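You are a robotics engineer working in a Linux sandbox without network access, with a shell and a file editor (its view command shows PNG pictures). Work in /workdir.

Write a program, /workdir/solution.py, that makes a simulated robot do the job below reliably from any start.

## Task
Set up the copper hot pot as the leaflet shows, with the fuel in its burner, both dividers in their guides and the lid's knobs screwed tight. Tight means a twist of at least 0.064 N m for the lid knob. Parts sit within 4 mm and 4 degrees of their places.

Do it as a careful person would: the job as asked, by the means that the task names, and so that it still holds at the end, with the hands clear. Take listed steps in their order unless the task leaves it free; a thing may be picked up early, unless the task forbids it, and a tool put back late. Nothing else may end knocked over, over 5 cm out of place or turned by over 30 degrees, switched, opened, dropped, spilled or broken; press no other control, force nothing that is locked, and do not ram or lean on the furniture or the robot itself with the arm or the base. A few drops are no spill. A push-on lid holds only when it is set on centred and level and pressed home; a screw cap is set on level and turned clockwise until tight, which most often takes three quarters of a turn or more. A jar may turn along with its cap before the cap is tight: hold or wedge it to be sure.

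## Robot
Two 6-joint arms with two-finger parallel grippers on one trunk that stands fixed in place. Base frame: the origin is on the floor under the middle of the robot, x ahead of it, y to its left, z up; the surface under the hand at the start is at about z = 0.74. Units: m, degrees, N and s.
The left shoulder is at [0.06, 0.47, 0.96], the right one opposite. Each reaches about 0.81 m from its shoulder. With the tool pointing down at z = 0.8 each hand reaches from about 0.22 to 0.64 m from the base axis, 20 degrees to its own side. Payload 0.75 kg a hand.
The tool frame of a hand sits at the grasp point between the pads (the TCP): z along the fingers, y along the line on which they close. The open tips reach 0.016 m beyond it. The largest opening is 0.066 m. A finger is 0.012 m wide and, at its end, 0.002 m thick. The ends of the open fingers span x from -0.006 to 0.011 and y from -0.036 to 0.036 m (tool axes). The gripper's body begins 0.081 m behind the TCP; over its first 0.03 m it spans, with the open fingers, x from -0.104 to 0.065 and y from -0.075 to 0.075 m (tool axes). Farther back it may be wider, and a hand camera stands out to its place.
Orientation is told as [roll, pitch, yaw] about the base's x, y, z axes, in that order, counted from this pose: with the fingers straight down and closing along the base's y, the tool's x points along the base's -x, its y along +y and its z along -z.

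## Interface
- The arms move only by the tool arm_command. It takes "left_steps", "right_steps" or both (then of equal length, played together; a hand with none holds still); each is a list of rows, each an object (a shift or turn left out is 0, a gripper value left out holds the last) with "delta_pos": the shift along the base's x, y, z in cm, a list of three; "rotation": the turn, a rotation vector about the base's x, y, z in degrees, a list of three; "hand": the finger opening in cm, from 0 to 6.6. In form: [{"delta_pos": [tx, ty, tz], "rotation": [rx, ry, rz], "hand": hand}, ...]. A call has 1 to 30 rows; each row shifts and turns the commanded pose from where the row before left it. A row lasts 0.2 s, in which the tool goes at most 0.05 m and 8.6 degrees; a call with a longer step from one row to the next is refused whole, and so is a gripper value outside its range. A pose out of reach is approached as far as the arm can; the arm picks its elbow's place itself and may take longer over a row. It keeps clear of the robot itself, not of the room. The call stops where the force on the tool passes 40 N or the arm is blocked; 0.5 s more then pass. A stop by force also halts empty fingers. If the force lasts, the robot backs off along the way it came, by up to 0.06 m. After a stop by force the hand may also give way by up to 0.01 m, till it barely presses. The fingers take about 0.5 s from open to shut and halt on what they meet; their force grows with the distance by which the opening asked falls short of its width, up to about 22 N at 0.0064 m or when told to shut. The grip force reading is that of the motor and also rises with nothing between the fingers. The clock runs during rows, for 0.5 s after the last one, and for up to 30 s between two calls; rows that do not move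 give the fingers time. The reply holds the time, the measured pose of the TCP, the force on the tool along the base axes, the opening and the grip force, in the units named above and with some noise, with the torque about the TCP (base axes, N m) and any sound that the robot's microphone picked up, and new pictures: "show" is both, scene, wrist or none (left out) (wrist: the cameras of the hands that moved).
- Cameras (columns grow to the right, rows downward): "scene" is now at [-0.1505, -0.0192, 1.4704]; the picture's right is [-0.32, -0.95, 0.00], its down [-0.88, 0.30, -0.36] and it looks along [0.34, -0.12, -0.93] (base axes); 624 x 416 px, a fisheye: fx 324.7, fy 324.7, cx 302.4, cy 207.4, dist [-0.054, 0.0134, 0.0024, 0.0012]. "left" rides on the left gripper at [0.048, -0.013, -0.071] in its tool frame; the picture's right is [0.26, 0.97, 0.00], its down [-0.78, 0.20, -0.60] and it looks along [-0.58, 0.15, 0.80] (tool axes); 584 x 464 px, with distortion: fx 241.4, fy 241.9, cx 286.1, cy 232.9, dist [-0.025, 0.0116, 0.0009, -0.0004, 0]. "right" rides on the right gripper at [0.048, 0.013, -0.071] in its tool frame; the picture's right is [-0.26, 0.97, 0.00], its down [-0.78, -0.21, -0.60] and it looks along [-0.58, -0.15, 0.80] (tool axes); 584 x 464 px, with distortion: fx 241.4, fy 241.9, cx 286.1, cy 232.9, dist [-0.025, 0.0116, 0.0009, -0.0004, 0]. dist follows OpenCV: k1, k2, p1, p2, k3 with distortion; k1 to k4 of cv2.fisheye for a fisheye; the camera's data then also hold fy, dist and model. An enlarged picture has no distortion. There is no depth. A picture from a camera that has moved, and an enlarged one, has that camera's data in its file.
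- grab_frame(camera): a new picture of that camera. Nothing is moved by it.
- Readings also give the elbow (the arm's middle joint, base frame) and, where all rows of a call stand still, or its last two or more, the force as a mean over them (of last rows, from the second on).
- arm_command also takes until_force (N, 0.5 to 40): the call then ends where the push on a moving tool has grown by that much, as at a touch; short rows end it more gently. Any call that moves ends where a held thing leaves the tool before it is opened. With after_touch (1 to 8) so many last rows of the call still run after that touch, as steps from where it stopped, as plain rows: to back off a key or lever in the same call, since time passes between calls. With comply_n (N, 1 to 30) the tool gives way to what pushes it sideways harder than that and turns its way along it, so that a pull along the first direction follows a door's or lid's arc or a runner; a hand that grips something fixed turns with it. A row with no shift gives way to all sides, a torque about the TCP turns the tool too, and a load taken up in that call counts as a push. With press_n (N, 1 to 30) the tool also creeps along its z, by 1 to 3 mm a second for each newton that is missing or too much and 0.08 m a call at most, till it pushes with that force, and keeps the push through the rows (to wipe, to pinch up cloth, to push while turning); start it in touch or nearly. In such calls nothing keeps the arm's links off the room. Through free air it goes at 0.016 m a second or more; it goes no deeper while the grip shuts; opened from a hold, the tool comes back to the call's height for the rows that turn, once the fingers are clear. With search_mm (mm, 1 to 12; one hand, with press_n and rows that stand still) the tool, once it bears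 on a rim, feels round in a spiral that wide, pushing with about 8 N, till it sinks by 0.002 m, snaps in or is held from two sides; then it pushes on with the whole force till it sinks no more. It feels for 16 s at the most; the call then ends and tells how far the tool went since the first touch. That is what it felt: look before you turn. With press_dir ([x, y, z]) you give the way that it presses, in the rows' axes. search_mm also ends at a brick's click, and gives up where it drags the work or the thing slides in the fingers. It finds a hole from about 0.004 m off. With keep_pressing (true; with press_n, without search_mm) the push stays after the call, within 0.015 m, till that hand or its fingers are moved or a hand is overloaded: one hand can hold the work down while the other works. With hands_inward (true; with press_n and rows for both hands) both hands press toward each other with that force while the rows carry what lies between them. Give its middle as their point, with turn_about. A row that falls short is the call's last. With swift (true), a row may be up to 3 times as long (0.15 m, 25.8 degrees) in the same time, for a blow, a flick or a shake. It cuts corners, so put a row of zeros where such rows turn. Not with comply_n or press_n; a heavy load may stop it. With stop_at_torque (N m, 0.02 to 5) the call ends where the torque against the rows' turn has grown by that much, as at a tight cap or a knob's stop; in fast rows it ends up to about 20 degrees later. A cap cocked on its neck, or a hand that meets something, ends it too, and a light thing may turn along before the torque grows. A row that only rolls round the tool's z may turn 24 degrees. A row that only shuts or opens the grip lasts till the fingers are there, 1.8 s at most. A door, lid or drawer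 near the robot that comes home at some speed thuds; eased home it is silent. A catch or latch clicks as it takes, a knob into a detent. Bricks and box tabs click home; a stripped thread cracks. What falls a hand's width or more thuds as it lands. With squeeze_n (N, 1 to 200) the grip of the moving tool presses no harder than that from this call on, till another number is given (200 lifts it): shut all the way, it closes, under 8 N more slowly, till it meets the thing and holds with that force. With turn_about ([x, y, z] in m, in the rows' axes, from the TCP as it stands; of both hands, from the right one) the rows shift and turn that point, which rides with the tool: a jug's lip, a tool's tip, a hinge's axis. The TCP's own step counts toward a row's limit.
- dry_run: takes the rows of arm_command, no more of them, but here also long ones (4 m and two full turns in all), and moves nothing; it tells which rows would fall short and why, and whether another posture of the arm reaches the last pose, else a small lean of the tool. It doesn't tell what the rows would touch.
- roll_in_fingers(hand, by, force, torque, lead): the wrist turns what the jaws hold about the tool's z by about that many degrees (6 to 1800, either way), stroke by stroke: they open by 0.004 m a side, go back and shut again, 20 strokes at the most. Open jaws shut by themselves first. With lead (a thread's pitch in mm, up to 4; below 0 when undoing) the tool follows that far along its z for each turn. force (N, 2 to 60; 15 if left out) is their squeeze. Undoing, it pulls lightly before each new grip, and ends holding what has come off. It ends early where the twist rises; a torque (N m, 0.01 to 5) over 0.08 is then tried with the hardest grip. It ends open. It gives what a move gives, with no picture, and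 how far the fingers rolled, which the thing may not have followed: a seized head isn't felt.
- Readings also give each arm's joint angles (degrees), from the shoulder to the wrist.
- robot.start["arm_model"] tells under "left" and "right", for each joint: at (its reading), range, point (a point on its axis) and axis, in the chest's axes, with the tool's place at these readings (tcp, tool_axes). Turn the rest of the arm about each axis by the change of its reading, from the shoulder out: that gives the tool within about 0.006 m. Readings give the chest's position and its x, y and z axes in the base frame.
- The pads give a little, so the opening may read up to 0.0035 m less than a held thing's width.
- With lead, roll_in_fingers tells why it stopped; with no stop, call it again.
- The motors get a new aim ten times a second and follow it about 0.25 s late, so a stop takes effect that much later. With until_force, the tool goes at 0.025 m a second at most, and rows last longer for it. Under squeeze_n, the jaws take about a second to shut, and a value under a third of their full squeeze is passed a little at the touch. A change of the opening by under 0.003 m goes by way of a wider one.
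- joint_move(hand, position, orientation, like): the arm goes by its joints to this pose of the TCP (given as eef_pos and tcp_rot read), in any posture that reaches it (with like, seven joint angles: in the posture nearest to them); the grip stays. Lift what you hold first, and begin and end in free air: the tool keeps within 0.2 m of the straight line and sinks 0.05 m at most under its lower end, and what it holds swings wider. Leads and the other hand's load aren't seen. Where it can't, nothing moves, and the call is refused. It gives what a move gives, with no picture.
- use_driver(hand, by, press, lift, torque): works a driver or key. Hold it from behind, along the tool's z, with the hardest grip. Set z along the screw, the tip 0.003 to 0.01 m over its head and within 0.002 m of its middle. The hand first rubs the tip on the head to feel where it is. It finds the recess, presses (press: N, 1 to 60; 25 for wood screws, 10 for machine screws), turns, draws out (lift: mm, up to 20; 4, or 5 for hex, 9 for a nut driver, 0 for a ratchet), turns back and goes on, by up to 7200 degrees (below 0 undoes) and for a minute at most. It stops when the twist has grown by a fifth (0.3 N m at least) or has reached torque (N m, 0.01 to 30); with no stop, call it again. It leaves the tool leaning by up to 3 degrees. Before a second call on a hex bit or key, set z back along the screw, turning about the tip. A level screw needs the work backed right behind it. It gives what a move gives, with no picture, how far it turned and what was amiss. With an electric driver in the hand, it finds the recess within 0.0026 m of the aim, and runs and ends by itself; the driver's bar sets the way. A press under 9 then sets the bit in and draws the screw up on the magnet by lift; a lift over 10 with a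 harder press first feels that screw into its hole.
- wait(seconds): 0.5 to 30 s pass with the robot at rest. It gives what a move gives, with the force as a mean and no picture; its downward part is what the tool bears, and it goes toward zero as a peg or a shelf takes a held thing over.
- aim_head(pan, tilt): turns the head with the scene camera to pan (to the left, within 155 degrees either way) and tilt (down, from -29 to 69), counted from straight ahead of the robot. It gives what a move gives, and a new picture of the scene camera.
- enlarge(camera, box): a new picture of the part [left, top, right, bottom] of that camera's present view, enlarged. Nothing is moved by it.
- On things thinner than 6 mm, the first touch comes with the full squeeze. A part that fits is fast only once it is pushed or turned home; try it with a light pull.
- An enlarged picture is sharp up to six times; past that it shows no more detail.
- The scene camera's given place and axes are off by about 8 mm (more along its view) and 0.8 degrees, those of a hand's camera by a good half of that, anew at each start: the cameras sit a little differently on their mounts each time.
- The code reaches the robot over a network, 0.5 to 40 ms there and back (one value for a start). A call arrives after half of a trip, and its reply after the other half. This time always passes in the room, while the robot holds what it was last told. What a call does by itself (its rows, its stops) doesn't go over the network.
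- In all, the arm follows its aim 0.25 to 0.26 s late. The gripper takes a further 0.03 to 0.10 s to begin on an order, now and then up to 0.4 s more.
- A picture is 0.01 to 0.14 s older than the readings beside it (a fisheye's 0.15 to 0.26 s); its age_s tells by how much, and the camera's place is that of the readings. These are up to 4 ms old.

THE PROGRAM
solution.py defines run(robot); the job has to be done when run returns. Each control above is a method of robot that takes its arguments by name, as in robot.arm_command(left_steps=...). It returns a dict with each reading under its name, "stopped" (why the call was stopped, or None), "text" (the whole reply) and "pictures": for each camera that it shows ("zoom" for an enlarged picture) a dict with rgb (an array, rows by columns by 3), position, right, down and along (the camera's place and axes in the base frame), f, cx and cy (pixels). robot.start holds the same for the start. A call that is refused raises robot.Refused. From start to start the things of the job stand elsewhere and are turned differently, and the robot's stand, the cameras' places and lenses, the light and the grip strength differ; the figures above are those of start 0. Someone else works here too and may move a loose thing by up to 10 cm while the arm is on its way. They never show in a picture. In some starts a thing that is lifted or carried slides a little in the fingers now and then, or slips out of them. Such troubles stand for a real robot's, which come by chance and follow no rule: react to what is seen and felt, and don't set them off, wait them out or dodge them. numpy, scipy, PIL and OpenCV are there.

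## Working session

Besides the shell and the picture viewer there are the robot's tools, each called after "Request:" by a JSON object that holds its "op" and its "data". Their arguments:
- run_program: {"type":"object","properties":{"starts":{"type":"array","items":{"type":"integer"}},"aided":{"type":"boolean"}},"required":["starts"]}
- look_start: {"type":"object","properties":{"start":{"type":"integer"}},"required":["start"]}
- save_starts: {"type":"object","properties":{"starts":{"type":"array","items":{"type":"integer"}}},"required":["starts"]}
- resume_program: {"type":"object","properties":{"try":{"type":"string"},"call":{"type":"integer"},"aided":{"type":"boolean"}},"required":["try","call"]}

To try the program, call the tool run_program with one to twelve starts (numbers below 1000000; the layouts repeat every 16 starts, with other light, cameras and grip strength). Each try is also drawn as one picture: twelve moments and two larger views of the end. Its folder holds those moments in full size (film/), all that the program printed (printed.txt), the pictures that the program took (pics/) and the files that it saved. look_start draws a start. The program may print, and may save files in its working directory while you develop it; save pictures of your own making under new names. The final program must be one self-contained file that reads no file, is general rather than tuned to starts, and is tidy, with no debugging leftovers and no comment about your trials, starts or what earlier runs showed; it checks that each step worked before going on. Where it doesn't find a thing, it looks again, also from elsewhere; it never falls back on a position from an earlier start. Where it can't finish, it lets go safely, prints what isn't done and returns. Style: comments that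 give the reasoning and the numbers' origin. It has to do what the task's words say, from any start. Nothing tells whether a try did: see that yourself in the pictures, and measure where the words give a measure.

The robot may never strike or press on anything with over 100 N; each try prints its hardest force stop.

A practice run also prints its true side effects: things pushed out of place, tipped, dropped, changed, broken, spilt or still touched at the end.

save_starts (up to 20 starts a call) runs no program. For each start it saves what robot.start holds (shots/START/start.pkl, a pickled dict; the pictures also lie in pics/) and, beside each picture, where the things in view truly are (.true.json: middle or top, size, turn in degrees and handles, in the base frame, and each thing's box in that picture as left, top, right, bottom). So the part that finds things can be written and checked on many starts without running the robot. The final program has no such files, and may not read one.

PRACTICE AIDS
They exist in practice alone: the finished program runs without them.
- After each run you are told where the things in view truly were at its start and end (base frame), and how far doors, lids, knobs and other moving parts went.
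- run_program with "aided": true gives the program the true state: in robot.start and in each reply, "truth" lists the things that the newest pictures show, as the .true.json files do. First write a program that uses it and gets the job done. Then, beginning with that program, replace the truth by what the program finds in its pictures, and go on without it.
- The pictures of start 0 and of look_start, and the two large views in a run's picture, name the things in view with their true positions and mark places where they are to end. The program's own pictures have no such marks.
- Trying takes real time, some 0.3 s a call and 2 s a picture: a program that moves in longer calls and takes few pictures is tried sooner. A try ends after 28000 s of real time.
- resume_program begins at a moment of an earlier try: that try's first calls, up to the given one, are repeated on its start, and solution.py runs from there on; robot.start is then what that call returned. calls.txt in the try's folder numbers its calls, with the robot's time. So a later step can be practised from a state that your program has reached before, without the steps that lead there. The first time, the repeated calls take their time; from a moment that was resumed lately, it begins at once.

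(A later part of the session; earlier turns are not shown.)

```bash
cd /workdir; cat src/10_geometry.py src/20_solids.py src/25_parts.py
```

```text
import functools
import itertools

import cv2
import numpy as np
from scipy import ndimage
from scipy.spatial import ConvexHull
from scipy.spatial.transform import Rotation

MM = 1e-3
DEG = np.pi / 180
UP = np.array([0.0, 0.0, 1.0])


# ---------------------------------------------------------------- poses

def rot(vector):
    return cv2.Rodrigues(np.asarray(vector, float))[0]


def rot_y(angle):
    c, s = np.cos(angle), np.sin(angle)
    return np.array([[c, 0, s], [0, 1, 0], [-s, 0, c]])


def rot_z(angle):
    c, s = np.cos(angle), np.sin(angle)
    return np.array([[c, -s, 0], [s, c, 0], [0, 0, 1]])


def pose(position, axes=None):
    T = np.eye(4)
    T[:3, 3] = position
    if axes is not None:
        T[:3, :3] = axes
    return T


def inverse(T):
    return pose(-T[:3, 3] @ T[:3, :3], T[:3, :3].T)


def apply(T, points):
    return np.asarray(points) @ T[:3, :3].T + T[:3, 3]


def shifted(T, shift):
    return pose(T[:3, 3] + shift, T[:3, :3])


def nudged(T, twist):
    """T shifted by twist[:3] and turned about its own origin by twist[3:], in outer axes."""
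    return pose(T[:3, 3] + twist[:3], rot(twist[3:]) @ T[:3, :3])


def twist_between(A, B):
    """The twist that nudges A onto B."""
    turn = Rotation.from_matrix(B[:3, :3] @ A[:3, :3].T).as_rotvec()
    return np.concatenate([B[:3, 3] - A[:3, 3], turn])


def yaw_of(T):
    return np.arctan2(T[1, 0] - T[0, 1], T[0, 0] + T[1, 1])


def tilt_of(T):
    return np.arccos(np.clip(T[2, 2], -1, 1))


def wrapped(angle, period=2 * np.pi):
    return (angle + period / 2) % period - period / 2


def length(vectors):
    return np.linalg.norm(vectors, axis=-1)


def unit(vectors):
    return vectors / (length(vectors)[..., None] + 1e-12)


def aligned(T, axis, wanted, pivot=(0, 0, 0)):
    """T turned the shortest way, about its point `pivot`, so that its `axis` points along `wanted`."""
    now = T[:3, :3] @ axis
    cross = np.cross(now, wanted)
    axes = rot(unit(cross) * np.arctan2(length(cross), now @ wanted)) @ T[:3, :3]
    return pose(apply(T, pivot) - axes @ pivot, axes)


# ---------------------------------------------------------------- solids
# Each solid tells its edges as seen from an eye, which sight lines it cuts, and points all
# over its skin. Sizes are given in mm and kept in m.

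GRAZE = 0.4 * MM    # a sight line that leaves a solid within this distance only starts on it


def line_points(a, b, spacing):
    count = int(min(max(length(b - a) / spacing, 2), 40))
    share = (np.arange(count)[:, None] + 0.5) / count
    return a + share * (b - a), np.tile(unit(b - a), (count, 1))


class Lathe:
    """A solid of revolution about an upright axis through (0, y).

    profile: the corners (r, z) anticlockwise round its section. A corner marked "o" shows as a
    circle, one marked "^" only where both of its sides face the eye; at one marked "|" begins
    a side whose outline shows.
    """

    def __init__(self, *profile, y=0.0):
        self.profile = np.array([corner[:2] for corner in profile], float) * MM
        self.rings, self.creases, self.walls = (
            [i for i, corner in enumerate(profile) if mark in "".join(corner[2:])] for mark in "o^|")
        self.axis = np.array([0, y * MM, 0])

    def circle(self, r, z, count, first=0.0):
        a = first + np.arange(count) * 2 * np.pi / count
        c, s = np.cos(a), np.sin(a)
        return np.stack([r * c, r * s, z + 0 * a], 1) + self.axis, np.stack([-s, c, 0 * a], 1)

    def edges(self, eye, spacing):
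        eye = eye - self.axis
        bearing, reach = np.arctan2(eye[1], eye[0]), np.hypot(eye[0], eye[1])
        for i in self.rings + self.creases:
            r, z = self.profile[i]
            points, tangents = self.circle(r, z, int(min(max(2 * np.pi * r / spacing, 12), 200)), bearing)
            if i in self.creases:
                dr, dz = np.diff(self.profile[i - 1:i + 2], axis=0).T
                outward = np.cross(tangents, UP) @ eye - r
                facing = (outward[:, None] * dz > (eye[2] - z) * dr).all(1)
                points, tangents = points[facing], tangents[facing]
            yield points, tangents
        for i in self.walls:
            (r0, z0), (r1, z1) = self.profile[i], self.profile[i + 1]
            cosine = (r0 + (r1 - r0) * (eye[2] - z0) / (z1 - z0)) / (reach + 1e-9)
            for side in (-1, 1) if abs(cosine) < 0.95 else ():
                out = rot_z(bearing + side * np.arccos(cosine))[:, 0]
                yield line_points(self.axis + r0 * out + z0 * UP, self.axis + r1 * out + z1 * UP, spacing)

    def hides(self, points, eye):
        span = length(eye - points)[:, None]
        way, points = (eye - points) / span, points - self.axis
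        r0, z0 = self.profile.T
        r1, z1 = np.roll(self.profile, -1, 0).T
        z1 = np.where(np.abs(z1 - z0) < 1e-6, z0 + 1e-6, z1)    # a flat side as a very blunt cone
        slope = (r1 - r0) / (z1 - z0)
        radius, growth = r0 + slope * (points[:, 2:] - z0), slope * way[:, 2:]
        a = (way[:, :2] ** 2).sum(1)[:, None] - growth ** 2
        b = (way[:, :2] * points[:, :2]).sum(1)[:, None] - radius * growth
        c = (points[:, :2] ** 2).sum(1)[:, None] - radius ** 2
        hidden = np.zeros(len(points), bool)
        with np.errstate(invalid="ignore", divide="ignore"):
            root = np.sqrt(b * b - a * c)
            for t in ((-b - root) / a, (-b + root) / a):
                share = (points[:, 2:] + t * way[:, 2:] - z0) / (z1 - z0)
                hidden |= ((t > GRAZE) & (t < span) & (share >= 0) & (share <= 1)).any(1)
        return hidden

    def skin(self, spacing):
        corners = np.vstack([self.profile, self.profile[:1]])
        section = np.vstack([np.linspace(a, b, int(length(b - a) / spacing) + 1, endpoint=False)
                             for a, b in zip(corners, corners[1:])])
        return np.vstack([self.circle(r, z, int(2 * np.pi * r / spacing) + 1)[0] for r, z in section])


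class Prism:
    """A convex solid between two polygons with as many corners each. `shows` names the edges
    to look for in pictures: those of the "first" or "second" polygon, or of the "sides"."""

    def __init__(self, first, second, shows=""):
        self.first, self.second = a, b = np.array(first) * MM, np.array(second) * MM
        lines = {"first": zip(a, np.roll(a, 1, 0)), "second": zip(b, np.roll(b, 1, 0)), "sides": zip(a, b)}
        self.lines = [line for name in shows.split() for line in lines[name]]
        planes = np.unique(ConvexHull(np.vstack([a, b])).equations.round(9), axis=0)
        self.normals, self.levels = planes[:, :3], -planes[:, 3]

    def edges(self, eye, spacing):
        for a, b in self.lines:
            if length(b - a) > spacing:
                yield line_points(a, b, spacing)

    def hides(self, points, eye):
        span = length(eye - points)
        rate = (eye - points) @ self.normals.T / span[:, None] + 1e-12
        crossing = (self.levels - points @ self.normals.T) / rate
        enter = np.where(rate < 0, crossing, 0).max(1).clip(0)
        leave = np.minimum(np.where(rate > 0, crossing, 9).min(1), span)
        return leave - enter > GRAZE

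    def skin(self, spacing):
        ends = [np.tile(self.first.mean(0), (len(self.first), 1)), self.first,
                self.second, np.tile(self.second.mean(0), (len(self.first), 1))]
        layers = np.vstack([np.linspace(a, b, int(length(b - a).max() / spacing) + 1, endpoint=False)
                            for a, b in zip(ends, ends[1:])])
        return np.vstack([np.linspace(a, b, int(length(b - a) / spacing) + 1, endpoint=False)
                          for layer in layers for a, b in zip(layer, np.roll(layer, 1, 0))])


def block(z0, z1, lower, upper=None, shows=""):
    """A prism with a rectangle (x0, x1, y0, y1) at each of two heights."""
    return Prism(*([(x0, y0, z), (x1, y0, z), (x1, y1, z), (x0, y1, z)]
                   for z, (x0, x1, y0, y1) in ((z0, lower), (z1, upper or lower))), shows)


class Rod:
    """A thin round bar; with no radius, a plain line."""

    def __init__(self, a, b, radius=0.0):
        self.a, self.b, self.radius = np.array(a) * MM, np.array(b) * MM, radius * MM

    def edges(self, eye, spacing):
        aside = self.radius * unit(np.cross(self.b - self.a, eye - self.a)) if self.radius else 0
        for side in (-1, 1) if self.radius else (0,):
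            yield line_points(self.a + side * aside, self.b + side * aside, spacing)

    def hides(self, points, eye):
        return np.zeros(len(points), bool)

    def skin(self, spacing):
        return np.linspace(self.a, self.b, int(length(self.b - self.a) / spacing) + 2)


class Body:
    """Something with a pose, made of solids."""

    def __init__(self, T, solids=(), middle=(0, 0, 0), span=0.0):
        self.T, self.solids = T, solids
        self.middle, self.span = np.array(middle, float), span    # a ball that holds it all

    @property
    def at(self):
        return self.T[:3, 3]

    @property
    def centre(self):
        return apply(self.T, self.middle)

    def hides(self, points, eye):
        hidden = np.zeros(len(points), bool)
        ahead = self.centre - eye
        near = ahead @ ahead - (unit(points - eye) @ ahead) ** 2 < self.span ** 2
        if near.any():
            back = inverse(self.T)
            points, eye = apply(back, points[near]), apply(back, eye)
            hidden[near] = np.any([solid.hides(points, eye) for solid in self.solids], 0)
        return hidden


# ---------------------------------------------------------------- the things of the job
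# Shapes in mm, measured from close-up pictures; z counts from each part's foot.

TABLE = 0.74            # the map is laid so that the table top has this height
TRAY_FLOOR = 5 * MM
WIDE_OPEN = 66 * MM


class Kind:
    """A sort of part.

    grip: where the fingertips go, closing along the part's y; width: the opening that holds it;
    seat: its foot's place on the part `on`; depth: how far it slides in to get there;
    drop: how far over its seat it is let go, where the fingers cannot follow it;
    lean: how far the fingers may lean from its axis, in degrees;
    is_round: turning it about its axis changes nothing; weight: in N, where the arm feels it.
    """

    def __init__(self, name, colour, solids, grip=(0, 0, 0), width=0, on=None, seat=(0, 0, 0), depth=0,
                 drop=0, lean=60, is_round=True, weight=0.0):
        self.name, self.colour, self.solids, self.on = name, colour, solids, on
        self.grip, self.width = np.array(grip) * MM, width * MM
        self.seat, self.depth, self.drop = np.array(seat) * MM, depth * MM, drop * MM
        self.lean, self.is_round, self.weight = lean, is_round, weight
        self.opening = min(self.width + 13 * MM, WIDE_OPEN)
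        self.skin = np.vstack([solid.skin(9 * MM) for solid in solids])
        self.height, self.radius = self.skin[:, 2].max(), length(self.skin[:, :2]).max()
        self.middle = self.height / 2 * UP
        self.span = length(self.skin - self.middle).max() + 3 * MM

    def fine_skin(self):
        return np.vstack([solid.skin(2 * MM) for solid in self.solids])


def pot_fittings():
    """Both handles, and the rounded tops of the ribs that guide the dividers."""
    for s in (-1, 1):
        yield Rod((99 * s, -10, 45), (99 * s, 10, 45), 2.9)
        for t in (-1, 1):
            yield Rod((81 * s, 17 * t, 45), (92 * s, 17 * t, 45), 2.9)
            yield Rod((26.5 * s, 4 * t, 49.8), (32 * s, 4 * t, 49.8), 1.1)
            yield Rod((71 * s, 4 * t, 49.8), (76.5 * s, 4 * t, 49.8), 1.1)


BASE = Kind("base", "brass", [Lathe(
    (0, 0), (80, 0), (80, 6, "o"), (60.5, 6, "o"), (60.5, 14, "^"), (59, 14, "^"), (56, 11), (56, 6, "o"),
    (31.5, 6, "o"), (31.5, 14, "^"), (30, 14, "^"), (27, 11), (27, 6, "o"), (0, 6))],
    grip=(0, 58.2, 7), width=3.5, weight=9.0)
CUP = Kind("burner cup", "steel", [Lathe(
    (0, 0), (24.5, 0), (26, 1.5, "o|"), (26, 28, "o"), (23.3, 28, "o"), (22.5, 27), (22.5, 5, "o"), (0, 5))],
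    grip=(0, 0, 16), width=51, on=BASE, seat=(0, 0, 6), depth=8)
FUEL = Kind("fuel tablet", "pink", [Lathe(
    (0, 0), (18.5, 0), (20, 1.5, "o|"), (20, 18.5, "o"), (18.5, 20), (0, 20))],
    grip=(0, 0, 13), width=38.5, on=CUP, seat=(0, 0, 4), depth=24, drop=14)
RING = Kind("flame ring", "steel", [Lathe(
    (28.5, 0), (30, 0, "o|"), (30, 10, "o"), (16.5, 10, "o|"), (16.5, 22, "^"), (13, 22, "o"), (13, 7, "o"),
    (27, 7, "o"), (27, 1.5))],
    grip=(0, 0, 13.5), width=32, on=CUP, seat=(0, 0, 21), depth=7)
STAND = Kind("pot stand", "brass", [Lathe((52, 0, "o"), (55, 0, "o|"), (55, 66, "o"), (52.2, 66, "o"))],
             grip=(0, 53.5, 47), width=2.6, on=BASE, seat=(0, 0, 6), depth=8, lean=10, weight=1.0)
POT = Kind("pot", "copper", [Lathe(
    (46, 0), (48, 0, "o"), (51, 3), (51, 7, "o"), (69, 7, "o"), (75, 12, "o"), (80, 20.5, "o|"), (80, 55),
    (80.8, 57.2, "o"), (79.8, 58), (77.1, 58, "o"), (77.1, 19.5, "^"), (71, 11, "o"), (26, 11, "o|"),
    (26, 69, "|"), (21, 103), (24.6, 104.5), (24.6, 106.8, "o"), (21, 107, "|"), (21, 116.5), (19, 119),
    (17.9, 119, "o"), (23, 69), (23, 7), (46, 7)), *pot_fittings()],
    grip=(0, 0, 95), width=48.5, on=STAND, seat=(0, 0, 59), depth=7, lean=20, is_round=False, weight=5.0)
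DIVIDER = Kind("divider", "steel", [Prism(*(
    [(-16.5, y, 0), (16.5, y, 0), (24.4, y, 9), (24.4, y, 39.6), (-24.4, y, 39.6), (-24.4, y, 9)]
    for y in (-1.75, 1.75)), shows="first second")],
    grip=(0, 0, 27), width=3, on=POT, seat=(51.5, 0, 11), depth=40, is_round=False)
LID = Kind("lid", "copper", [Lathe(
    (71, 0), (74, 0, "o"), (76, 2), (76, 6), (82, 6), (82, 8.3, "o"), (73, 16.1, "o"), (30, 16.1, "o|"),
    (30, 30, "o"), (27, 30, "o"), (27, 14.8, "o"), (29, 13), (71, 13))]
    + [Lathe((0, 16), (2.5, 16.5, "|"), (2.5, 24, "o"), (1.8, 26), (0, 27), y=y) for y in (-56.7, 56.7)],
    grip=(0, 0, 19.5), width=59.5, on=POT, seat=(0, 0, 52), depth=6, is_round=False, weight=2.3)
KNOB = Kind("lid knob", "black", [Lathe(
    (3, 0, "o"), (8.9, 0, "o|"), (8.9, 11), (12.2, 14.2, "o|"), (12.2, 24, "o"), (10, 26.6), (0, 26.6),
    (0, 12), (3, 12))],
    grip=(0, 0, 15), width=23.5, on=LID, seat=(0, 56.7, 16), depth=11)
PIPE = Kind("chimney pipe", "copper", [Lathe(
    (23.5, 0), (25, 0, "o|"), (25, 50, "o"), (22.6, 50, "o"), (22, 49), (22, 1.5))],
    grip=(0, 0, 32), width=49, on=POT, seat=(0, 0, 107), depth=12)
CAP = Kind("chimney cap", "brass", [Lathe(
    (0, 0), (19, 0, "o"), (21, 2, "|"), (21, 7), (26, 7), (26, 9.5, "o"), (7, 13.5, "o|"), (7, 26, "o"),
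    (5, 28), (0, 28))],
    grip=(0, 0, 16.5), width=12.5, on=PIPE, seat=(0, 0, 43), depth=7)
LEAFLET_ORDER = (BASE, CUP, FUEL, RING, STAND, POT, DIVIDER, DIVIDER, LID, KNOB, KNOB, PIPE, CAP)


def tray_rim():
    for s in (-1, 1):
        yield block(0, 11, (163 * s, 167 * s, -154, 154))
        yield block(0, 11, (-167, 167, 150 * s, 154 * s))
        yield Rod((167.7 * s, -145, 11.5), (167.7 * s, 145, 11.5))
        yield Rod((-158, 154.7 * s, 11.5), (158, 154.7 * s, 11.5))


TRAY_HALF = np.array([168, 155]) * MM
TRAY = Kind("tray", "green", [block(0, 4.5, (-166, 166, -153, 153)), *tray_rim()], is_round=False)
RACK = Kind("divider rack", "wood", [block(0, 12, (-45, 45, -35, 35), shows="second")], is_round=False)
RACK_SLOTS = [pose([x * MM, 0, 0], rot_z(90 * DEG)) for x in (-28, 28)]
LEAFLET = Kind("leaflet", "paper", [
    block(0, 265, (0, 193, -209, 209), (187, 193, -209, 209)), Rod((-1, -210, 3), (-1, 210, 3)),
    Rod((-1, -210, 3), (92, -210, 134)), Rod((-1, 210, 3), (92, 210, 134))], is_round=False)


class Part(Body):
    def __init__(self, kind, T):
        super().__init__(T, kind.solids, kind.middle, kind.span)
        self.kind = kind
        self.anchor = T       # where it was last measured with care; later fits start from this
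        self.seated = False   # it is in its place in the hot pot
        self.lost = False


PLATE = Part(Kind("front of the plate that the arms stand on", "black", [block(0, 30, (-88, 0, -620, 620))]),
             pose([0.178, 0, 0.805]))
```

```bash
cd /workdir; cat src/30_vision.py src/35_finding.py
```

```text
# ---------------------------------------------------------------- pictures and edge fitting

def told_pose(picture):
    """The camera's pose as the robot tells it."""
    axes = np.stack([picture["right"], picture["down"], picture["along"]], 1)
    u, _, v = np.linalg.svd(axes)
    return pose(picture["position"], u @ v)


def sample(image, pixels, how=cv2.INTER_LINEAR):
    """The image's values at an array of (column, row) places."""
    flat = np.asarray(pixels, np.float32).reshape(-1, 2)
    grid = np.pad(flat, ((0, 1024 - len(flat) % 1024), (0, 0))).reshape(-1, 1024, 2)
    values = cv2.remap(image, grid, None, how, borderMode=cv2.BORDER_REPLICATE)
    values = values.reshape((-1,) + image.shape[2:])[:len(flat)]
    return values.reshape(np.shape(pixels)[:-1] + image.shape[2:])


class View:
    """A picture, taken by a camera that sits at `mount` on the body `carrier`."""

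    def __init__(self, picture, carrier, mount):
        self.picture, self.carrier, self.mount = picture, carrier, mount
        self.focal = np.array([picture["f"], picture.get("fy", picture["f"])])
        self.centre = np.array([picture["cx"], picture["cy"]]) - 0.5    # told from the pixels' corners
        self.size = np.array(picture["rgb"].shape[1::-1])
        self.image = cv2.GaussianBlur(picture["rgb"].astype(np.float32), (0, 0), 0.7)
        dx = cv2.Sobel(self.image, cv2.CV_32F, 1, 0, scale=1 / 8)
        dy = cv2.Sobel(self.image, cv2.CV_32F, 0, 1, scale=1 / 8)
        xx, yy, xy = (dx * dx).sum(2), (dy * dy).sum(2), (dx * dy).sum(2)
        self.grain = max(float(np.sqrt(np.median(xx + yy))), 0.6)
        # The direction of the local edge as a doubled angle, faded out where it is near the grain.
        # Shiny metal shows either side of an edge as the brighter one, so the sign is dropped.
        self.grooves = np.dstack([xx - yy, 2 * xy]) / (xx + yy + (2.5 * self.grain) ** 2)[..., None]

    @property
    def T(self):
        return self.carrier.T @ self.mount

    def pixels_of(self, local):
        """Pixels of points given in the camera's own axes."""
        flat = local[..., :2] / np.maximum(local[..., 2:], 1e-3)
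        square = (flat ** 2).sum(-1, keepdims=True)
        k = self.picture.get("dist")
        if self.picture.get("model") == "fisheye":
            radius = np.sqrt(square) + 1e-12
            a = np.arctan(radius)
            flat = flat * a * np.polyval([k[3], k[2], k[1], k[0], 1], a * a) / radius
        elif k is not None:
            skew = np.array([k[3], k[2]])
            bulge = np.polyval([k[4], k[1], k[0], 1], square) + 2 * (flat @ skew)[..., None]
            flat = flat * bulge + skew * square
        return self.centre + self.focal * flat

    def project(self, points):
        return self.pixels_of(apply(inverse(self.T), points))

    def shows(self, pixels, border=3):
        return ((pixels > border) & (pixels < self.size - 1 - border)).all(-1)


class Outline:
    """The edge points of a body that a view should show, `gap` pixels apart."""

    def __init__(self, view, body, others=(), gap=5.0, border=3):
        self.view, self.body = view, body
        eye = view.T[:3, 3]
        own_eye = apply(inverse(body.T), eye)
        self.pixel = max(length(own_eye - body.middle), 0.06) / view.focal[0]    # m a pixel
        curves = [c for solid in body.solids for c in solid.edges(own_eye, gap * self.pixel)]
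        points, tangents = (np.concatenate(c) for c in zip(*curves))
        world = apply(body.T, points)
        pixels = view.project(world)
        along = view.project(apply(body.T, points + self.pixel * tangents)) - pixels
        keep = view.shows(pixels, border) & (length(along) > 0.15)
        for other in [body] + [b for b in others if b is not body]:
            if keep.any():
                keep[keep] = ~other.hides(world[keep], eye)
        self.points, self.pixels = points[keep], pixels[keep]
        self.along = unit(along[keep])
        self.normals = self.along[:, ::-1] * [1, -1]
        nx, ny = self.normals.T
        self.grooves = np.stack([nx * nx - ny * ny, 2 * nx * ny], 1).astype(np.float32)

    def __len__(self):
        return len(self.points)

    def agreement(self, pixels):
        """From -1 to 1: how well the picture's edges run like the outline's, laid at `pixels`."""
        return (sample(self.view.grooves, pixels) * self.grooves).sum(-1) * self.view.shows(pixels, 1)

    def measure(self, reach):
        """Note each edge of the picture within `reach` pixels across the outline."""
        steps = np.arange(-int(reach) - 2, int(reach) + 3)
        across = self.pixels[:, None] + steps[:, None] * self.normals[:, None]
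        strips = [across + s * self.along[:, None] for s in (-1.5, 0, 1.5)]
        colours = sample(self.view.image, np.array(strips), cv2.INTER_CUBIC).mean(0)
        slope = length(colours[:, 2:] - colours[:, :-2]) / 2
        before, peak, after = slope[:, :-2], slope[:, 1:-1], slope[:, 2:]
        bend = np.minimum(before - 2 * peak + after, -1e-6)
        self.offsets = steps[2:-2] + np.clip(0.5 * (before - after) / bend, -1, 1)
        parallel = self.agreement(across[:, 2:-2].swapaxes(0, 1)).T.clip(0) ** 2
        self.trust = ((peak > before) & (peak >= after)) * parallel
        self.contrast = np.sqrt(peak)

    def misses(self, slack):
        """For the poses as they now are: how far the likeliest edge lies from each point, the
        weight of that reading, its slope against a shift of the point, and the point itself."""
        world = apply(self.body.T, self.points)
        probes = self.view.project(world + np.vstack([np.zeros(3), 1e-5 * np.eye(3)])[:, None])
        moved = ((probes - self.pixels) * self.normals).sum(-1)
        gaps = self.offsets - moved[0][:, None]
        fit = self.trust * np.exp(-0.5 * (gaps / slack) ** 2)
        best = (np.arange(len(world)), (fit * self.contrast).argmax(1))
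        return gaps[best], fit[best], (moved[1:] - moved[0]).T / 1e-5, world

    def match(self):
        """The share of the outline that lies on an edge of the picture."""
        if len(self) < 8:
            return 0.0
        slack = max(1.0, 0.4 * MM / self.pixel)
        self.measure(2 * slack + 1)
        return float(self.misses(slack)[1].mean())


def carried(lever):
    """The matrix that turns a body's twist into the twist at a point `lever` away."""
    matrix = np.eye(6)
    matrix[:3, 3:] = np.cross(np.eye(3), lever).T
    return matrix


class Belief:
    """What is known of a body's pose before a fit: near T (in `parent`'s frame, if it has one),
    with these spreads in mm along and in degrees about the axes of the pose `frame`."""

    def __init__(self, body, shift, turn, T=None, parent=None, frame=None):
        self.body, self.parent = body, parent
        if T is None:
            T = body.T if parent is None else inverse(parent.T) @ body.T
        self.T = T.copy()
        frame = pose(body.at) if frame is None else frame
        spread = np.concatenate([np.ones(3) * shift * MM, np.ones(3) * turn * DEG])
        self.whiten = np.kron(np.eye(2), frame[:3, :3].T) @ carried(frame[:3, 3] - body.at) / spread[:, None]


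def fit_poses(pairs, beliefs, others=(), slacks=(3.0, 1.5, 1.0)):
    """Move the bodies named in `beliefs` (cameras' carriers too) until the outline of each
    (view, body) pair lies on its picture's edges. Returns the pose covariance of each."""
    free = list(dict.fromkeys(b.body for b in beliefs))
    cells = {body: slice(6 * i, 6 * i + 6) for i, body in enumerate(free)}
    size = 6 * len(free)
    for slack in slacks:
        outlines = [o for o in (Outline(v, b, others) for v, b in pairs) if len(o) >= 6]
        for outline in outlines:
            outline.slack = slack * max(1.0, 0.25 * MM / outline.pixel)
            outline.measure(3 * outline.slack)
        for _ in range(5):
            normal, pull = np.zeros((size, size)), np.zeros(size)
            for outline in outlines:
                miss, weight, slope, world = outline.misses(outline.slack)
                rows = np.zeros((len(miss), size))
                for body, sign in ((outline.body, 1), (outline.view.carrier, -1)):
                    if body in cells:
                        lever = np.cross(world - body.at, slope)
                        rows[:, cells[body]] += sign * np.hstack([slope, lever])
                # Neighbouring points err alike, so each counts for less than its own scatter.
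                weight = weight / (0.7 ** 2 + (0.3 * MM / outline.pixel) ** 2)
                normal += rows.T @ (rows * weight[:, None])
                pull += rows.T @ (weight * miss)
            for belief in beliefs:
                rows = np.zeros((6, size))
                rows[:, cells[belief.body]] = np.eye(6)
                wanted = belief.T if belief.parent is None else belief.parent.T @ belief.T
                if belief.parent in cells:
                    rows[:, cells[belief.parent]] = -carried(wanted[:3, 3] - belief.parent.at)
                rows = belief.whiten @ rows
                normal += rows.T @ rows
                pull += rows.T @ belief.whiten @ twist_between(belief.body.T, wanted)
            step = np.linalg.solve(normal, pull)
            for body in free:
                body.T = nudged(body.T, step[cells[body]])
    covariance = np.linalg.inv(normal)
    return {body: covariance[cells[body], cells[body]] for body in free}


def likely_shifts(outlines, reach, count=3):
    """The shifts in the picture, up to `reach` pixels, that lay the outlines best on its edges."""
    view, reach = outlines[0].view, int(reach)
    grooves = cv2.GaussianBlur(view.grooves, (0, 0), 1.5)
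    grooves = np.pad(grooves, ((2 * reach, 2 * reach), (2 * reach, 2 * reach), (0, 0)))
    score = np.zeros((2 * reach + 1, 2 * reach + 1), np.float32)
    for outline in outlines:
        inside = view.shows(outline.pixels, 1 - reach)
        corners = np.round(outline.pixels[inside]).astype(int) + reach
        for (u, v), groove in zip(corners, outline.grooves[inside]):
            patch = grooves[v:v + 2 * reach + 1, u:u + 2 * reach + 1]
            score += patch[..., 0] * groove[0] + patch[..., 1] * groove[1]
    rows, columns = np.nonzero(score == ndimage.maximum_filter(score, 5))
    order = np.argsort(-score[rows, columns])[:count]
    return [np.array([columns[i], rows[i]], float) - reach for i in order]


# ---------------------------------------------------------------- finding things

def overhead(views, low, high, pixel=0.7 * MM):
    """Pictures taken from one spot, redrawn as one that looks straight down on the table
    between the corners `low` and `high`. In it a thing's size does not depend on its place."""
    eye = views[0].T[:3, 3]
    rows, columns = ((np.array(high) - low) / pixel).astype(int)
    step = 8    # the mapping is smooth, so it is worked out on a coarse grid
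    v, u = (np.mgrid[:rows // step + 2, :columns // step + 2] - 0.5) * step
    ground = np.dstack([high[0] - v * pixel, high[1] - u * pixel, np.full(u.shape, TABLE)])
    rgb, inset = 0, 0
    for view in views:
        pixels = cv2.resize(view.project(ground).astype(np.float32), None, fx=step, fy=step)
        pixels = pixels[step:-step, step:-step]
        inside = np.minimum(pixels, (view.size - 1).astype(np.float32) - pixels)
        inside = np.minimum(inside[..., 0], inside[..., 1])
        drawn = cv2.remap(view.picture["rgb"], pixels, None, cv2.INTER_LINEAR)
        rgb, inset = np.where((inside > inset)[..., None], drawn, rgb), np.maximum(inside, inset)
    picture = {"rgb": rgb.astype(np.uint8), "f": (eye[2] - TABLE) / pixel,
               "cx": (high[1] - eye[1]) / pixel, "cy": (high[0] - eye[0]) / pixel}
    T = pose(eye, np.array([[0, -1, 0], [-1, 0, 0], [0, 0, -1]]))
    return View(picture, views[0].carrier, inverse(views[0].carrier.T) @ T)


def materials(view):
    """For each material, how much each pixel looks like it (0 to 1).

    Colours are taken as log ratios against the grey table, which cancels the light's cast;
    the figures are the medians measured on the parts.
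    """
    red, green, blue = np.log(view.image + 4).transpose(2, 0, 1)
    warm, yellow, light = red - green, green - blue, np.maximum(red, green)
    grey = (np.abs(warm - 0.08) < 0.2) & (np.abs(yellow - 0.15) < 0.25) & (light > np.median(light) - 0.4)
    warm, yellow, light = (c - np.median(c[grey] if grey.any() else c) for c in (warm, yellow, light))

    def within(value, low, high, fade=0.06):
        return np.clip(np.minimum(value - low, high - value) / fade + 0.5, 0, 1)

    return {"green": within(warm, -0.9, -0.22) * within(yellow, -0.1, 0.32),
            "brass": within(warm, -0.25, 0.42) * within(yellow, 0.6, 3),
            "copper": within(warm, 0.12, 2) * within(yellow - warm, -0.6, 0.45) * within(yellow, 0.27, 2),
            "wood": within(warm, 0.12, 0.38) * within(yellow, 0.25, 0.58),
            "pink": within(warm, 0.15, 2) * within(yellow, -2, -0.05),
            "steel": within(warm, -0.45, 0.15) * within(yellow + 0.3 * warm, -0.12, 0.12) * within(light, -0.8, 3),
            "black": within(light, -9, -0.5, 0.2) * within(yellow, -0.15, 0.35),
            "paper": within(warm, -0.1, 0.15) * within(yellow, -0.1, 0.2) * within(light, 0.2, 3, 0.2),
            "marble": within(warm, -0.08, 0.08) * within(yellow, -0.09, 0.09) * within(light, -0.75, 3)}


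def resting(kind, axes, place):
    """The pose of a part with these axes whose middle is over `place` and that rests on its height."""
    T = pose(place - axes @ kind.middle, axes)
    T[2, 3] = place[2] - (kind.skin @ axes[2]).min()
    return T


def overlap(a, b):
    """How deep one part's pose reaches into the other's; they are taken as filled up."""
    if length(a.centre - b.centre) > a.span + b.span:
        return 0.0
    depths = []
    for one, other in ((a, b), (b, a)):
        points = apply(inverse(other.T) @ one.T, np.vstack([one.kind.skin, one.middle]))
        radius = other.kind.solids[0].profile[:, 0].max() if isinstance(other.solids[0], Lathe) else 0
        depths.append(np.minimum(radius - length(points[:, :2]),
                                 other.kind.height / 2 - np.abs(points[:, 2] - other.kind.height / 2)).max())
    return max(depths)


class Finder:
    """Searches an overhead view for things."""

    def __init__(self, view):
        self.view, self.materials, self.blurred = view, materials(view), {}
        self.pixel = (view.T[2, 3] - TABLE) / view.focal[0]

    def ground(self, pixels):
        """The points of the table top that these pixels show."""
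        eye = self.view.T[:3, 3]
        rays = np.c_[(pixels - self.view.centre) / self.view.focal, np.ones(len(pixels))] @ self.view.T[:3, :3].T
        return eye + rays * (TABLE - eye[2]) / rays[:, 2:]

    def surface(self, part, others=(), count=60):
        points = apply(part.T, part.kind.skin[::len(part.kind.skin) // (3 * count) + 1])
        for body in [part] + [b for b in others if b is not part]:
            points = points[~body.hides(points, self.view.T[:3, 3])]
        return points

    def colour_share(self, part, others=()):
        pixels = self.view.project(self.surface(part, others))
        return float(sample(self.materials[part.kind.colour], pixels).mean()) if len(pixels) > 4 else 0.0

    def slid(self, points, shifts):
        pixels = self.view.project(points + np.vstack([np.zeros(3), MM * np.eye(3)[:2]])[:, None])
        return pixels[0] + np.tensordot(shifts[:, :2] / MM, pixels[1:] - pixels[0], 1)

    def guesses(self, kind, turns, cells, cell, step=2 * MM, count=6):
        """The likeliest poses: slide the outline and the colour over each cell, in each turn."""
        if step not in self.blurred:
            self.blurred[step] = cv2.GaussianBlur(self.view.grooves, (0, 0), 0.4 * step / self.pixel)
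        line = np.arange(-cell / 2, cell / 2, step)
        shifts = np.array([(x, y, 0) for x in line for y in line])
        colour, found = self.materials[kind.colour], []
        for place in cells:
            under = place + kind.skin[::len(kind.skin) // 12] * [1, 1, 0.5]
            if sample(colour, self.slid(under, shifts[::7])).mean(1).max() < 0.2:
                continue
            for axes in turns:
                part = Part(kind, resting(kind, axes, place))
                gap = max(3, 0.15 * kind.radius / self.pixel)
                outline = Outline(self.view, part, gap=gap, border=-cell / self.pixel)
                if len(outline) < 8:
                    continue
                edges = sample(self.blurred[step], self.slid(apply(part.T, outline.points), shifts))
                score = (edges.reshape(len(shifts), -1) @ outline.grooves.ravel() / len(outline)
                         * sample(colour, self.slid(self.surface(part, count=25), shifts)).mean(1))
                found.append((score.max(), shifted(part.T, shifts[score.argmax()])))
        found.sort(key=lambda entry: -entry[0])
        return [Part(kind, T) for _, T in found[:count]]

    def turn_to_fit(self, part):
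        """Find the turn of the pot by its handles and guides, or of the lid by its studs."""
        shell = Body(part.T, part.solids[:1], part.middle, part.span)

        def score(T):
            outline = Outline(self.view, Body(T, part.solids[1:]), [shell], gap=2)
            if not len(outline):
                return 0.0
            plain = sample(self.materials["copper"], outline.pixels)
            return outline.agreement(outline.pixels) @ (1.3 - plain)

        part.T = max((part.T @ pose(0, rot_z(a)) for a in np.arange(0, np.pi, DEG)), key=score)

    def refine(self, part, others, slacks=(4, 2.5, 1.5), tilt=1.5, colour=True):
        """Fit a guess to the picture; tells how well it fits then, from 0 to 1."""
        pairs = [(self.view, part)]
        fit_poses(pairs, [Belief(part, np.array([8, 8, tilt]), np.array([tilt, tilt, 5]))], others, slacks)
        outline = Outline(self.view, part, others, gap=3)
        seen = len(outline) / max(len(Outline(self.view, part, gap=3, border=-999)), 1)
        share = self.colour_share(part, others) if colour else 1
        return outline.match() * min(1, share / 0.6) * min(1, 0.4 + 1.5 * seen)
```

```bash
cd /workdir; cat src/40_arm.py
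```

```text
# ---------------------------------------------------------------- the arms

FINGERS_DOWN = np.diag([-1.0, 1.0, -1.0])    # tool axes at roll = pitch = yaw = 0
TIP = np.array([3.7, 0.0, 16.0]) * MM        # the point between the fingertips, in tool axes
TIP_HALF_WIDTH = 4.9 * MM
JOINT_LOW = np.array([-150, -60, 16, -80, 18, -168]) * DEG         # inside the stops, and clear of
JOINT_HIGH = np.array([150, 76, 150, 80, 120, 168]) * DEG          # a straight elbow or wrist
LEAST_BEND = 11 * DEG
GIVE = 5 * DEG
TWIST_UNITS = np.array([MM] * 3 + [DEG] * 3)


def tool_pose(tips, yaw, tilt=0.0):
    """The tool with its fingertips at `tips`, pointing down and by `tilt` toward `yaw`."""
    return pose(tips, rot_z(yaw) @ rot_y(-tilt) @ FINGERS_DOWN) @ pose(-TIP)


@functools.lru_cache(None)
def finger_blocks(opening_mm, pad=0.0):
    """The two wedge-shaped fingers, grown by `pad` mm."""
    half, blocks = opening_mm / 2, []
    for s in (-1, 1):
        root = (-27 - pad, 27 + pad, s * (half + 6 - pad), s * (half + 31 + pad))
        end = (-1.2 - pad, 8.6 + pad, s * (half - 0.4 * pad), s * (half + 2 + pad))
        blocks += [block(-52, 16 + pad, root, end), block(-72, -44, root)]
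    return blocks


def fingertip_lines(opening):
    """The fingertips' outline as the hand's own camera sees it."""
    half, lines = opening / MM / 2, []
    for s in (-1, 1):
        lines += [Rod((8.8, s * (half + 2.4), 15), (13.1, s * (half + 11.3), -6)),
                  Rod((-1.55, s * (half + 0.1), 15), (-9.0, s * (half + 2.1), -6)),
                  Rod((0.3, s * half, 16), (7.1, s * half, 16))]
    return lines


HAND_BLOCKS = [block(-98, -72, (-22, 20, -75, 75)),        # rail
               block(-215, -84, (-40, 32, -30, 30)),       # motors and wrist
               block(-136, -92, (-108, -40, -24, 24))]     # bracket opposite the camera
CAMERA_BLOCK = block(-92, -70, (20, 64, -25, 25))

HAND_SKIN = np.vstack([solid.skin(14 * MM) for solid in HAND_BLOCKS + [CAMERA_BLOCK]])
FOREARM_SKIN = block(-300, 25, (-30, 30, -35, 35)).skin(25 * MM)    # from the wrist, z away from the elbow


@functools.lru_cache(None)
def finger_skin(opening_mm):
    points = np.vstack([solid.skin(5 * MM) for solid in finger_blocks(opening_mm)])
    return points[(points[:, 2] > -15 * MM) | (np.arange(len(points)) % 4 == 0)]


class Trouble(Exception):
    """A step did not work out."""


class Arm:
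    """One arm: where its hand truly is, and how to get it somewhere in spite of friction."""

    # Expected sizes of the errors of the readings: joint zeros, gravity sag and gear error
    # (degrees), then shift (mm) and turn (degrees) of the shoulder and of the tool.
    ERROR_SIZES = np.array([1, 1, 1, 3, 3, 2] + [0, 1, 1, 1, 1, 0] + [0.4] * 6
                           + [8, 8, 8, 0.6, 0.6, 0.6] + [5, 5, 8, 1, 1, 1], float)

    def __init__(self, robot, side):
        self.robot, self.side = robot, side
        model = robot.start["arm_model"][side]
        points = np.array(model["point"])
        self.shoulder = points[1] + robot.start["chest position"]
        self.links = length(np.diff([points[1], points[3], points[5], model["tcp"]], axis=0))
        self.hand = Body(np.eye(4), middle=(0, 0, -0.1), span=0.17)
        self.errors, self.sightings = np.zeros(len(self.ERROR_SIZES)), []
        self.fix, self.fixed_at = np.zeros(6), np.zeros(6)
        self.held, self.hold, self.load = None, None, 0.0
        self.note(robot.start)
        self.aim, self.bias = self.q.copy(), np.zeros(6)
        self.mount = self.camera_mount(robot.start["pictures"][side])
        self.sign = np.sign(self.shoulder[1])
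        # At rest the hand is high and far out, where it hides nothing from the head's camera.
        self.rest = self.backward(tool_pose([0.30, 0.58 * self.sign, 1.0], 24 * DEG * self.sign))

    def camera_mount(self, picture):
        """Where the camera truly sits on the hand, from the way it sees the fingertips."""
        told = inverse(self.forward(self.q)) @ told_pose(picture)
        tips, camera = Body(np.eye(4), fingertip_lines(self.opening)), Body(told)
        view, fits = View(picture, camera, np.eye(4)), []
        for depth in np.arange(-8, 9, 4) * MM:
            camera.T = start = told @ pose(depth * UP)
            outline = Outline(view, tips, gap=2)
            for shift in likely_shifts([outline], 40, 2):
                camera.T = start @ pose([*(-shift * length(TIP - camera.at) / view.focal), 0])
                fit_poses([(view, tips)], [Belief(camera, 6, 0.5, told)], slacks=(5, 3, 1.5, 1))
                fits.append((Outline(view, tips, gap=2).match(), camera.T))
        match, T = max(fits, key=lambda fit: fit[0])
        return T if match > 0.45 else told

    # -- kinematics

    def forward(self, q):
        """The tool's pose as read at joint angles q."""
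        upper = rot_z(q[0]) @ rot_y(q[1])
        fore = upper @ rot_y(q[2])
        tool = fore @ rot_z(q[3]) @ rot_y(q[4]) @ rot_z(q[5])
        return pose(self.shoulder + self.links @ [upper[:, 2], fore[:, 2], tool[:, 2]], tool)

    def backward(self, T, least_bend=0.0):
        """The elbow-up joint angles at which the tool reads T; a stretched arm if too far."""
        upper, fore, _ = self.links
        wrist = self.wrist(T)
        bend = np.arccos(np.clip((wrist @ wrist - upper ** 2 - fore ** 2) / (2 * upper * fore), -1, 1))
        bend = max(bend, least_bend)
        swing = np.arctan2(wrist[1], wrist[0])
        lean = (np.arctan2(length(wrist[:2]), wrist[2])
                - np.arctan2(fore * np.sin(bend), upper + fore * np.cos(bend)))
        W = (rot_z(swing) @ rot_y(lean + bend)).T @ T[:3, :3]
        return np.array([swing, lean, bend, np.arctan2(W[1, 2], W[0, 2]),
                         np.arccos(np.clip(W[2, 2], -1, 1)), np.arctan2(W[2, 1], -W[2, 0])])

    def gravity(self, q):
        """The arm's own weight on each joint; 1 is a typical load."""
        fore = rot_y(q[1] + q[2])
        pointing = (fore @ rot_z(q[3]) @ rot_y(q[4]))[:, 2]
        elbow = self.links[0] * np.sin(q[1])
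        beyond = self.links[1] * fore[0, 2] + 0.1 * pointing[0]
        droop = np.array([-pointing[1], pointing[0], 0])
        return np.array([0, (elbow + 0.7 * beyond) / 0.42, beyond / 0.3, droop @ fore[:, 2],
                         droop @ (fore @ rot_z(q[3]))[:, 1], 0])

    def modelled(self, q, errors):
        zero, sag, gear, shoulder, tool = errors.reshape(5, 6)
        T = shifted(self.forward(q + (zero + sag * self.gravity(q) + gear * q) * DEG), -self.shoulder)
        return (nudged(pose(self.shoulder), shoulder * TWIST_UNITS) @ T
                @ nudged(np.eye(4), tool * TWIST_UNITS))

    def true_pose(self, q):
        """The model, plus what it missed at the last look; that counts only near that posture."""
        away = (q - self.fixed_at) / (np.array([25, 35, 50, 60, 60, 90]) * DEG)
        return nudged(self.modelled(q, self.errors), self.fix * np.exp(-(away @ away) ** 2))

    def wrist(self, T):
        return T[:3, 3] - self.links[2] * T[:3, 2] - self.shoulder

    def nearest_joints(self, T, rounds=3, give=GIVE):
        """The joint readings that put the hand truly at T. Where the arm is too short for that,
        the fingers lean outward by up to `give`, and beyond that it falls short."""
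        q = self.backward(T, LEAST_BEND)
        for _ in range(rounds):
            read = self.forward(q) @ inverse(self.true_pose(q)) @ T
            wrist = self.wrist(read)
            missing = length(wrist) - self.links[:2].sum() * np.cos(JOINT_LOW[2] / 2 + DEG)
            if missing > 0:
                lever = np.cross(read[:3, 2], unit(wrist)) * (self.links[2] + TIP[2])
                lean = unit(lever) * min(missing / length(lever), give)
                read = nudged(read @ pose(TIP), np.r_[0, 0, 0, lean]) @ pose(-TIP)
            q = self.backward(read, LEAST_BEND)
        return q

    def strain(self, T, give=0.0):
        """How awkward it is to hold the hand at T: 1 near a joint's limit, infinite past it."""
        if length(self.wrist(T)) > self.links[:2].sum() + 0.04:
            return np.inf
        q = self.nearest_joints(T, 1, give)
        room = np.minimum(q - JOINT_LOW, JOINT_HIGH - q) / (np.array([10, 10, 22, 70, 30, 110]) * DEG)
        return np.inf if room.min() < 0 else float((np.clip(1 - room, 0, 1) ** 2).sum())

    def learn(self, covariance):
        """Take in that the hand was seen at hand.T, and refit the errors of the readings."""
        floor = np.diag((np.array([0.7] * 3 + [0.2] * 3) * TWIST_UNITS) ** 2)
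        whiten = np.linalg.inv(np.linalg.cholesky(covariance + floor))
        if not self.held or self.held.kind.weight < 2:
            older = [s for s in self.sightings if np.abs(s[0] - self.q).max() > 3 * DEG]
            now = self.modelled(self.q, self.errors)
            rows = np.array([twist_between(now, self.modelled(self.q, self.errors + 0.01 * step))
                             for step in np.diag(self.ERROR_SIZES)]).T / 0.01
            self.sightings = older[-50:] + [(self.q, self.hand.T, whiten, whiten @ rows)]
            for _ in range(3):
                normal = np.eye(len(self.errors))
                pull = -self.errors / np.maximum(self.ERROR_SIZES, 1e-9)
                for q, T, scale, rows in self.sightings:
                    miss = scale @ twist_between(self.modelled(q, self.errors), T)
                    weight = 1 / np.sqrt(1 + miss @ miss / 12)    # one bad look must not spoil it
                    normal += weight * rows.T @ rows
                    pull += weight * rows.T @ miss
                self.errors = self.errors + self.ERROR_SIZES * np.linalg.solve(normal, pull)
        self.fix = twist_between(self.modelled(self.q, self.errors), self.hand.T)
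        self.fixed_at = self.q

    def bearing(self, point):
        return np.arctan2(point[1] - self.shoulder[1], point[0] - self.shoulder[0])

    # -- moving

    def note(self, reply):
        self.reply = reply
        axes = Rotation.from_euler("xyz", reply[self.side + "_tcp_rot"], degrees=True).as_matrix()
        self.q = self.backward(pose(reply[self.side + "_eef_pos"], axes @ FINGERS_DOWN))
        self.opening = reply[self.side + "_opening"]
        self.hand.T = self.true_pose(self.q)
        self.hand.solids = finger_blocks(round(self.opening / MM), 1.5) + HAND_BLOCKS
        if self.held is not None:
            self.held.T = self.hand.T @ self.hold

    def sag(self, q):
        """How far the middle of each joint's dead band lies beyond its aim. The shoulder gives way
        to the arm's weight by 1.75 degrees, and to a load by 0.29 more for each N m."""
        reach = length((self.forward(q)[:3, 3] - self.shoulder)[:2])
        shoulder = 1.75 * self.gravity(q)[1] + 0.29 * self.load * reach
        return np.array([0, shoulder, 0.03 * self.load, 0, 0.2, 0]) * DEG + self.bias

    def stiction(self, q):
        """Half the width of each joint's dead band."""
        return np.array([0.15, 0.35 + 0.9 * self.gravity(q)[1] + 0.03 * self.load, 0.3, 0.2, 0.22, 0.22]) * DEG

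    def jump(self, q):
        """Go by the joints through free air; afterwards the aim is known exactly."""
        T = self.forward(q)
        angles = Rotation.from_matrix(T[:3, :3] @ FINGERS_DOWN).as_euler("xyz", degrees=True)
        self.note(self.robot.joint_move(hand=self.side, position=T[:3, 3].tolist(),
                                        orientation=angles.tolist()))
        self.aim = q.copy()

    def play(self, aims, opening=None, **options):
        """Send joint aims as rows, one each or more where a row would be too long.
        The fingers move in the last two."""
        rows = []
        for aim in aims:
            step = twist_between(self.forward(self.aim), self.forward(aim))
            count = int(max(length(step[:3]) / 0.049, length(step[3:]) / (8.4 * DEG))) + 1
            rows += [{"delta_pos": (step[:3] * 100 / count).tolist(), "rotation": (step[3:] / DEG / count).tolist()}
                     for _ in range(count)]
            self.aim = aim
        for row in rows[-2:] if opening is not None else ():
            row["hand"] = float(np.clip(opening * 100, 0, 6.6))
        for first in range(0, len(rows), 30):
            steps = {self.side + "_steps": rows[first:first + 30]}
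            self.note(self.robot.arm_command(**steps, **options))
            if self.reply["stopped"]:
                self.aim = self.q.copy()
                raise Trouble(f"the {self.side} arm was {self.reply['stopped']}")

    def glide(self, *poses, step=8 * MM, opening=None, touching=False):
        """Go straight from pose to pose; it ends within 1 to 3 mm of the last.

        Each joint's aim leads it by its dead band, and is then relaxed to the band's middle.
        What is missed in free air is allowed for from then on.
        """
        path = [self.q]
        for start, end in zip((self.hand.T,) + poses, poses):
            twist = twist_between(start, end)
            count = int(max(length(twist[:3]) / step, length(twist[3:]) / (8 * DEG))) + 1
            path += [self.nearest_joints(nudged(start, twist * k / count)) for k in range(1, count + 1)]
        aims = [q - self.sag(q) + np.clip((q - before) / (0.02 * DEG), -1, 1) * self.stiction(q)
                for before, q in zip(path, path[1:])]
        self.play(aims + [aims[-1], path[-1] - self.sag(path[-1])], opening)
        if not touching:
            self.bias = np.clip(self.bias + np.clip(0.5 * (self.q - path[-1]), -0.4 * DEG, 0.4 * DEG), -1.5 * DEG, 1.5 * DEG)

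    def settle(self, T, across=0.5, up=1.2, turn=1.0, point=TIP, pulses=12):
        """Bring `point` of the tool to where T has it, within so many mm and degrees.

        A steady push makes a joint stick and then jump. So each joint gets a pulse of one row
        to the edge of its dead band and is relaxed to the middle again, where it does not creep.
        It gives up where something is in the way.
        """
        goal, band = T @ pose(point), self.stiction(self.q)
        for pulse in range(pulses + 1):
            now = self.hand.T @ pose(point)
            miss = twist_between(now, goal)
            if (length(miss[:2]) < across * MM and abs(miss[2]) < up * MM
                    and length(miss[3:]) < turn * DEG):
                return True
            slopes = np.array([twist_between(now, self.true_pose(self.q + 1e-5 * e) @ pose(point))
                               for e in np.eye(6)]).T / 1e-5
            lag = self.aim + self.sag(self.q) - self.q
            if pulse == pulses or length(slopes[:3] @ (lag - np.clip(lag, -1.5 * band, 1.5 * band))) > 7 * MM:
                return False
            weight = 2 / (np.array([across, across, up, turn, turn, turn]) * TWIST_UNITS)
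            freedom = np.array([1, 1, 2, 2, 2, 4]) * DEG
            for _ in range(2):
                system = np.vstack([slopes * weight[:, None], np.diag(1 / freedom)])
                step = np.linalg.lstsq(system, np.r_[miss * weight, np.zeros(6)], rcond=None)[0]
                if abs(miss[2]) < 0.8 * up * MM and abs(step[1]) < 0.15 * DEG:
                    freedom[1] /= 300    # the shoulder is the coarsest: leave it alone if possible
            middle = self.aim + 0.85 * step
            self.play([middle + np.clip(step / (0.04 * DEG), -1, 1) * band, middle])

    def relax(self):
        """Aim at where the arm is, so that it pushes on nothing."""
        self.play([self.q - self.sag(self.q)])

    def grip(self, opening, rows=2, **options):
        self.play([self.aim] * rows, opening, **options)
```

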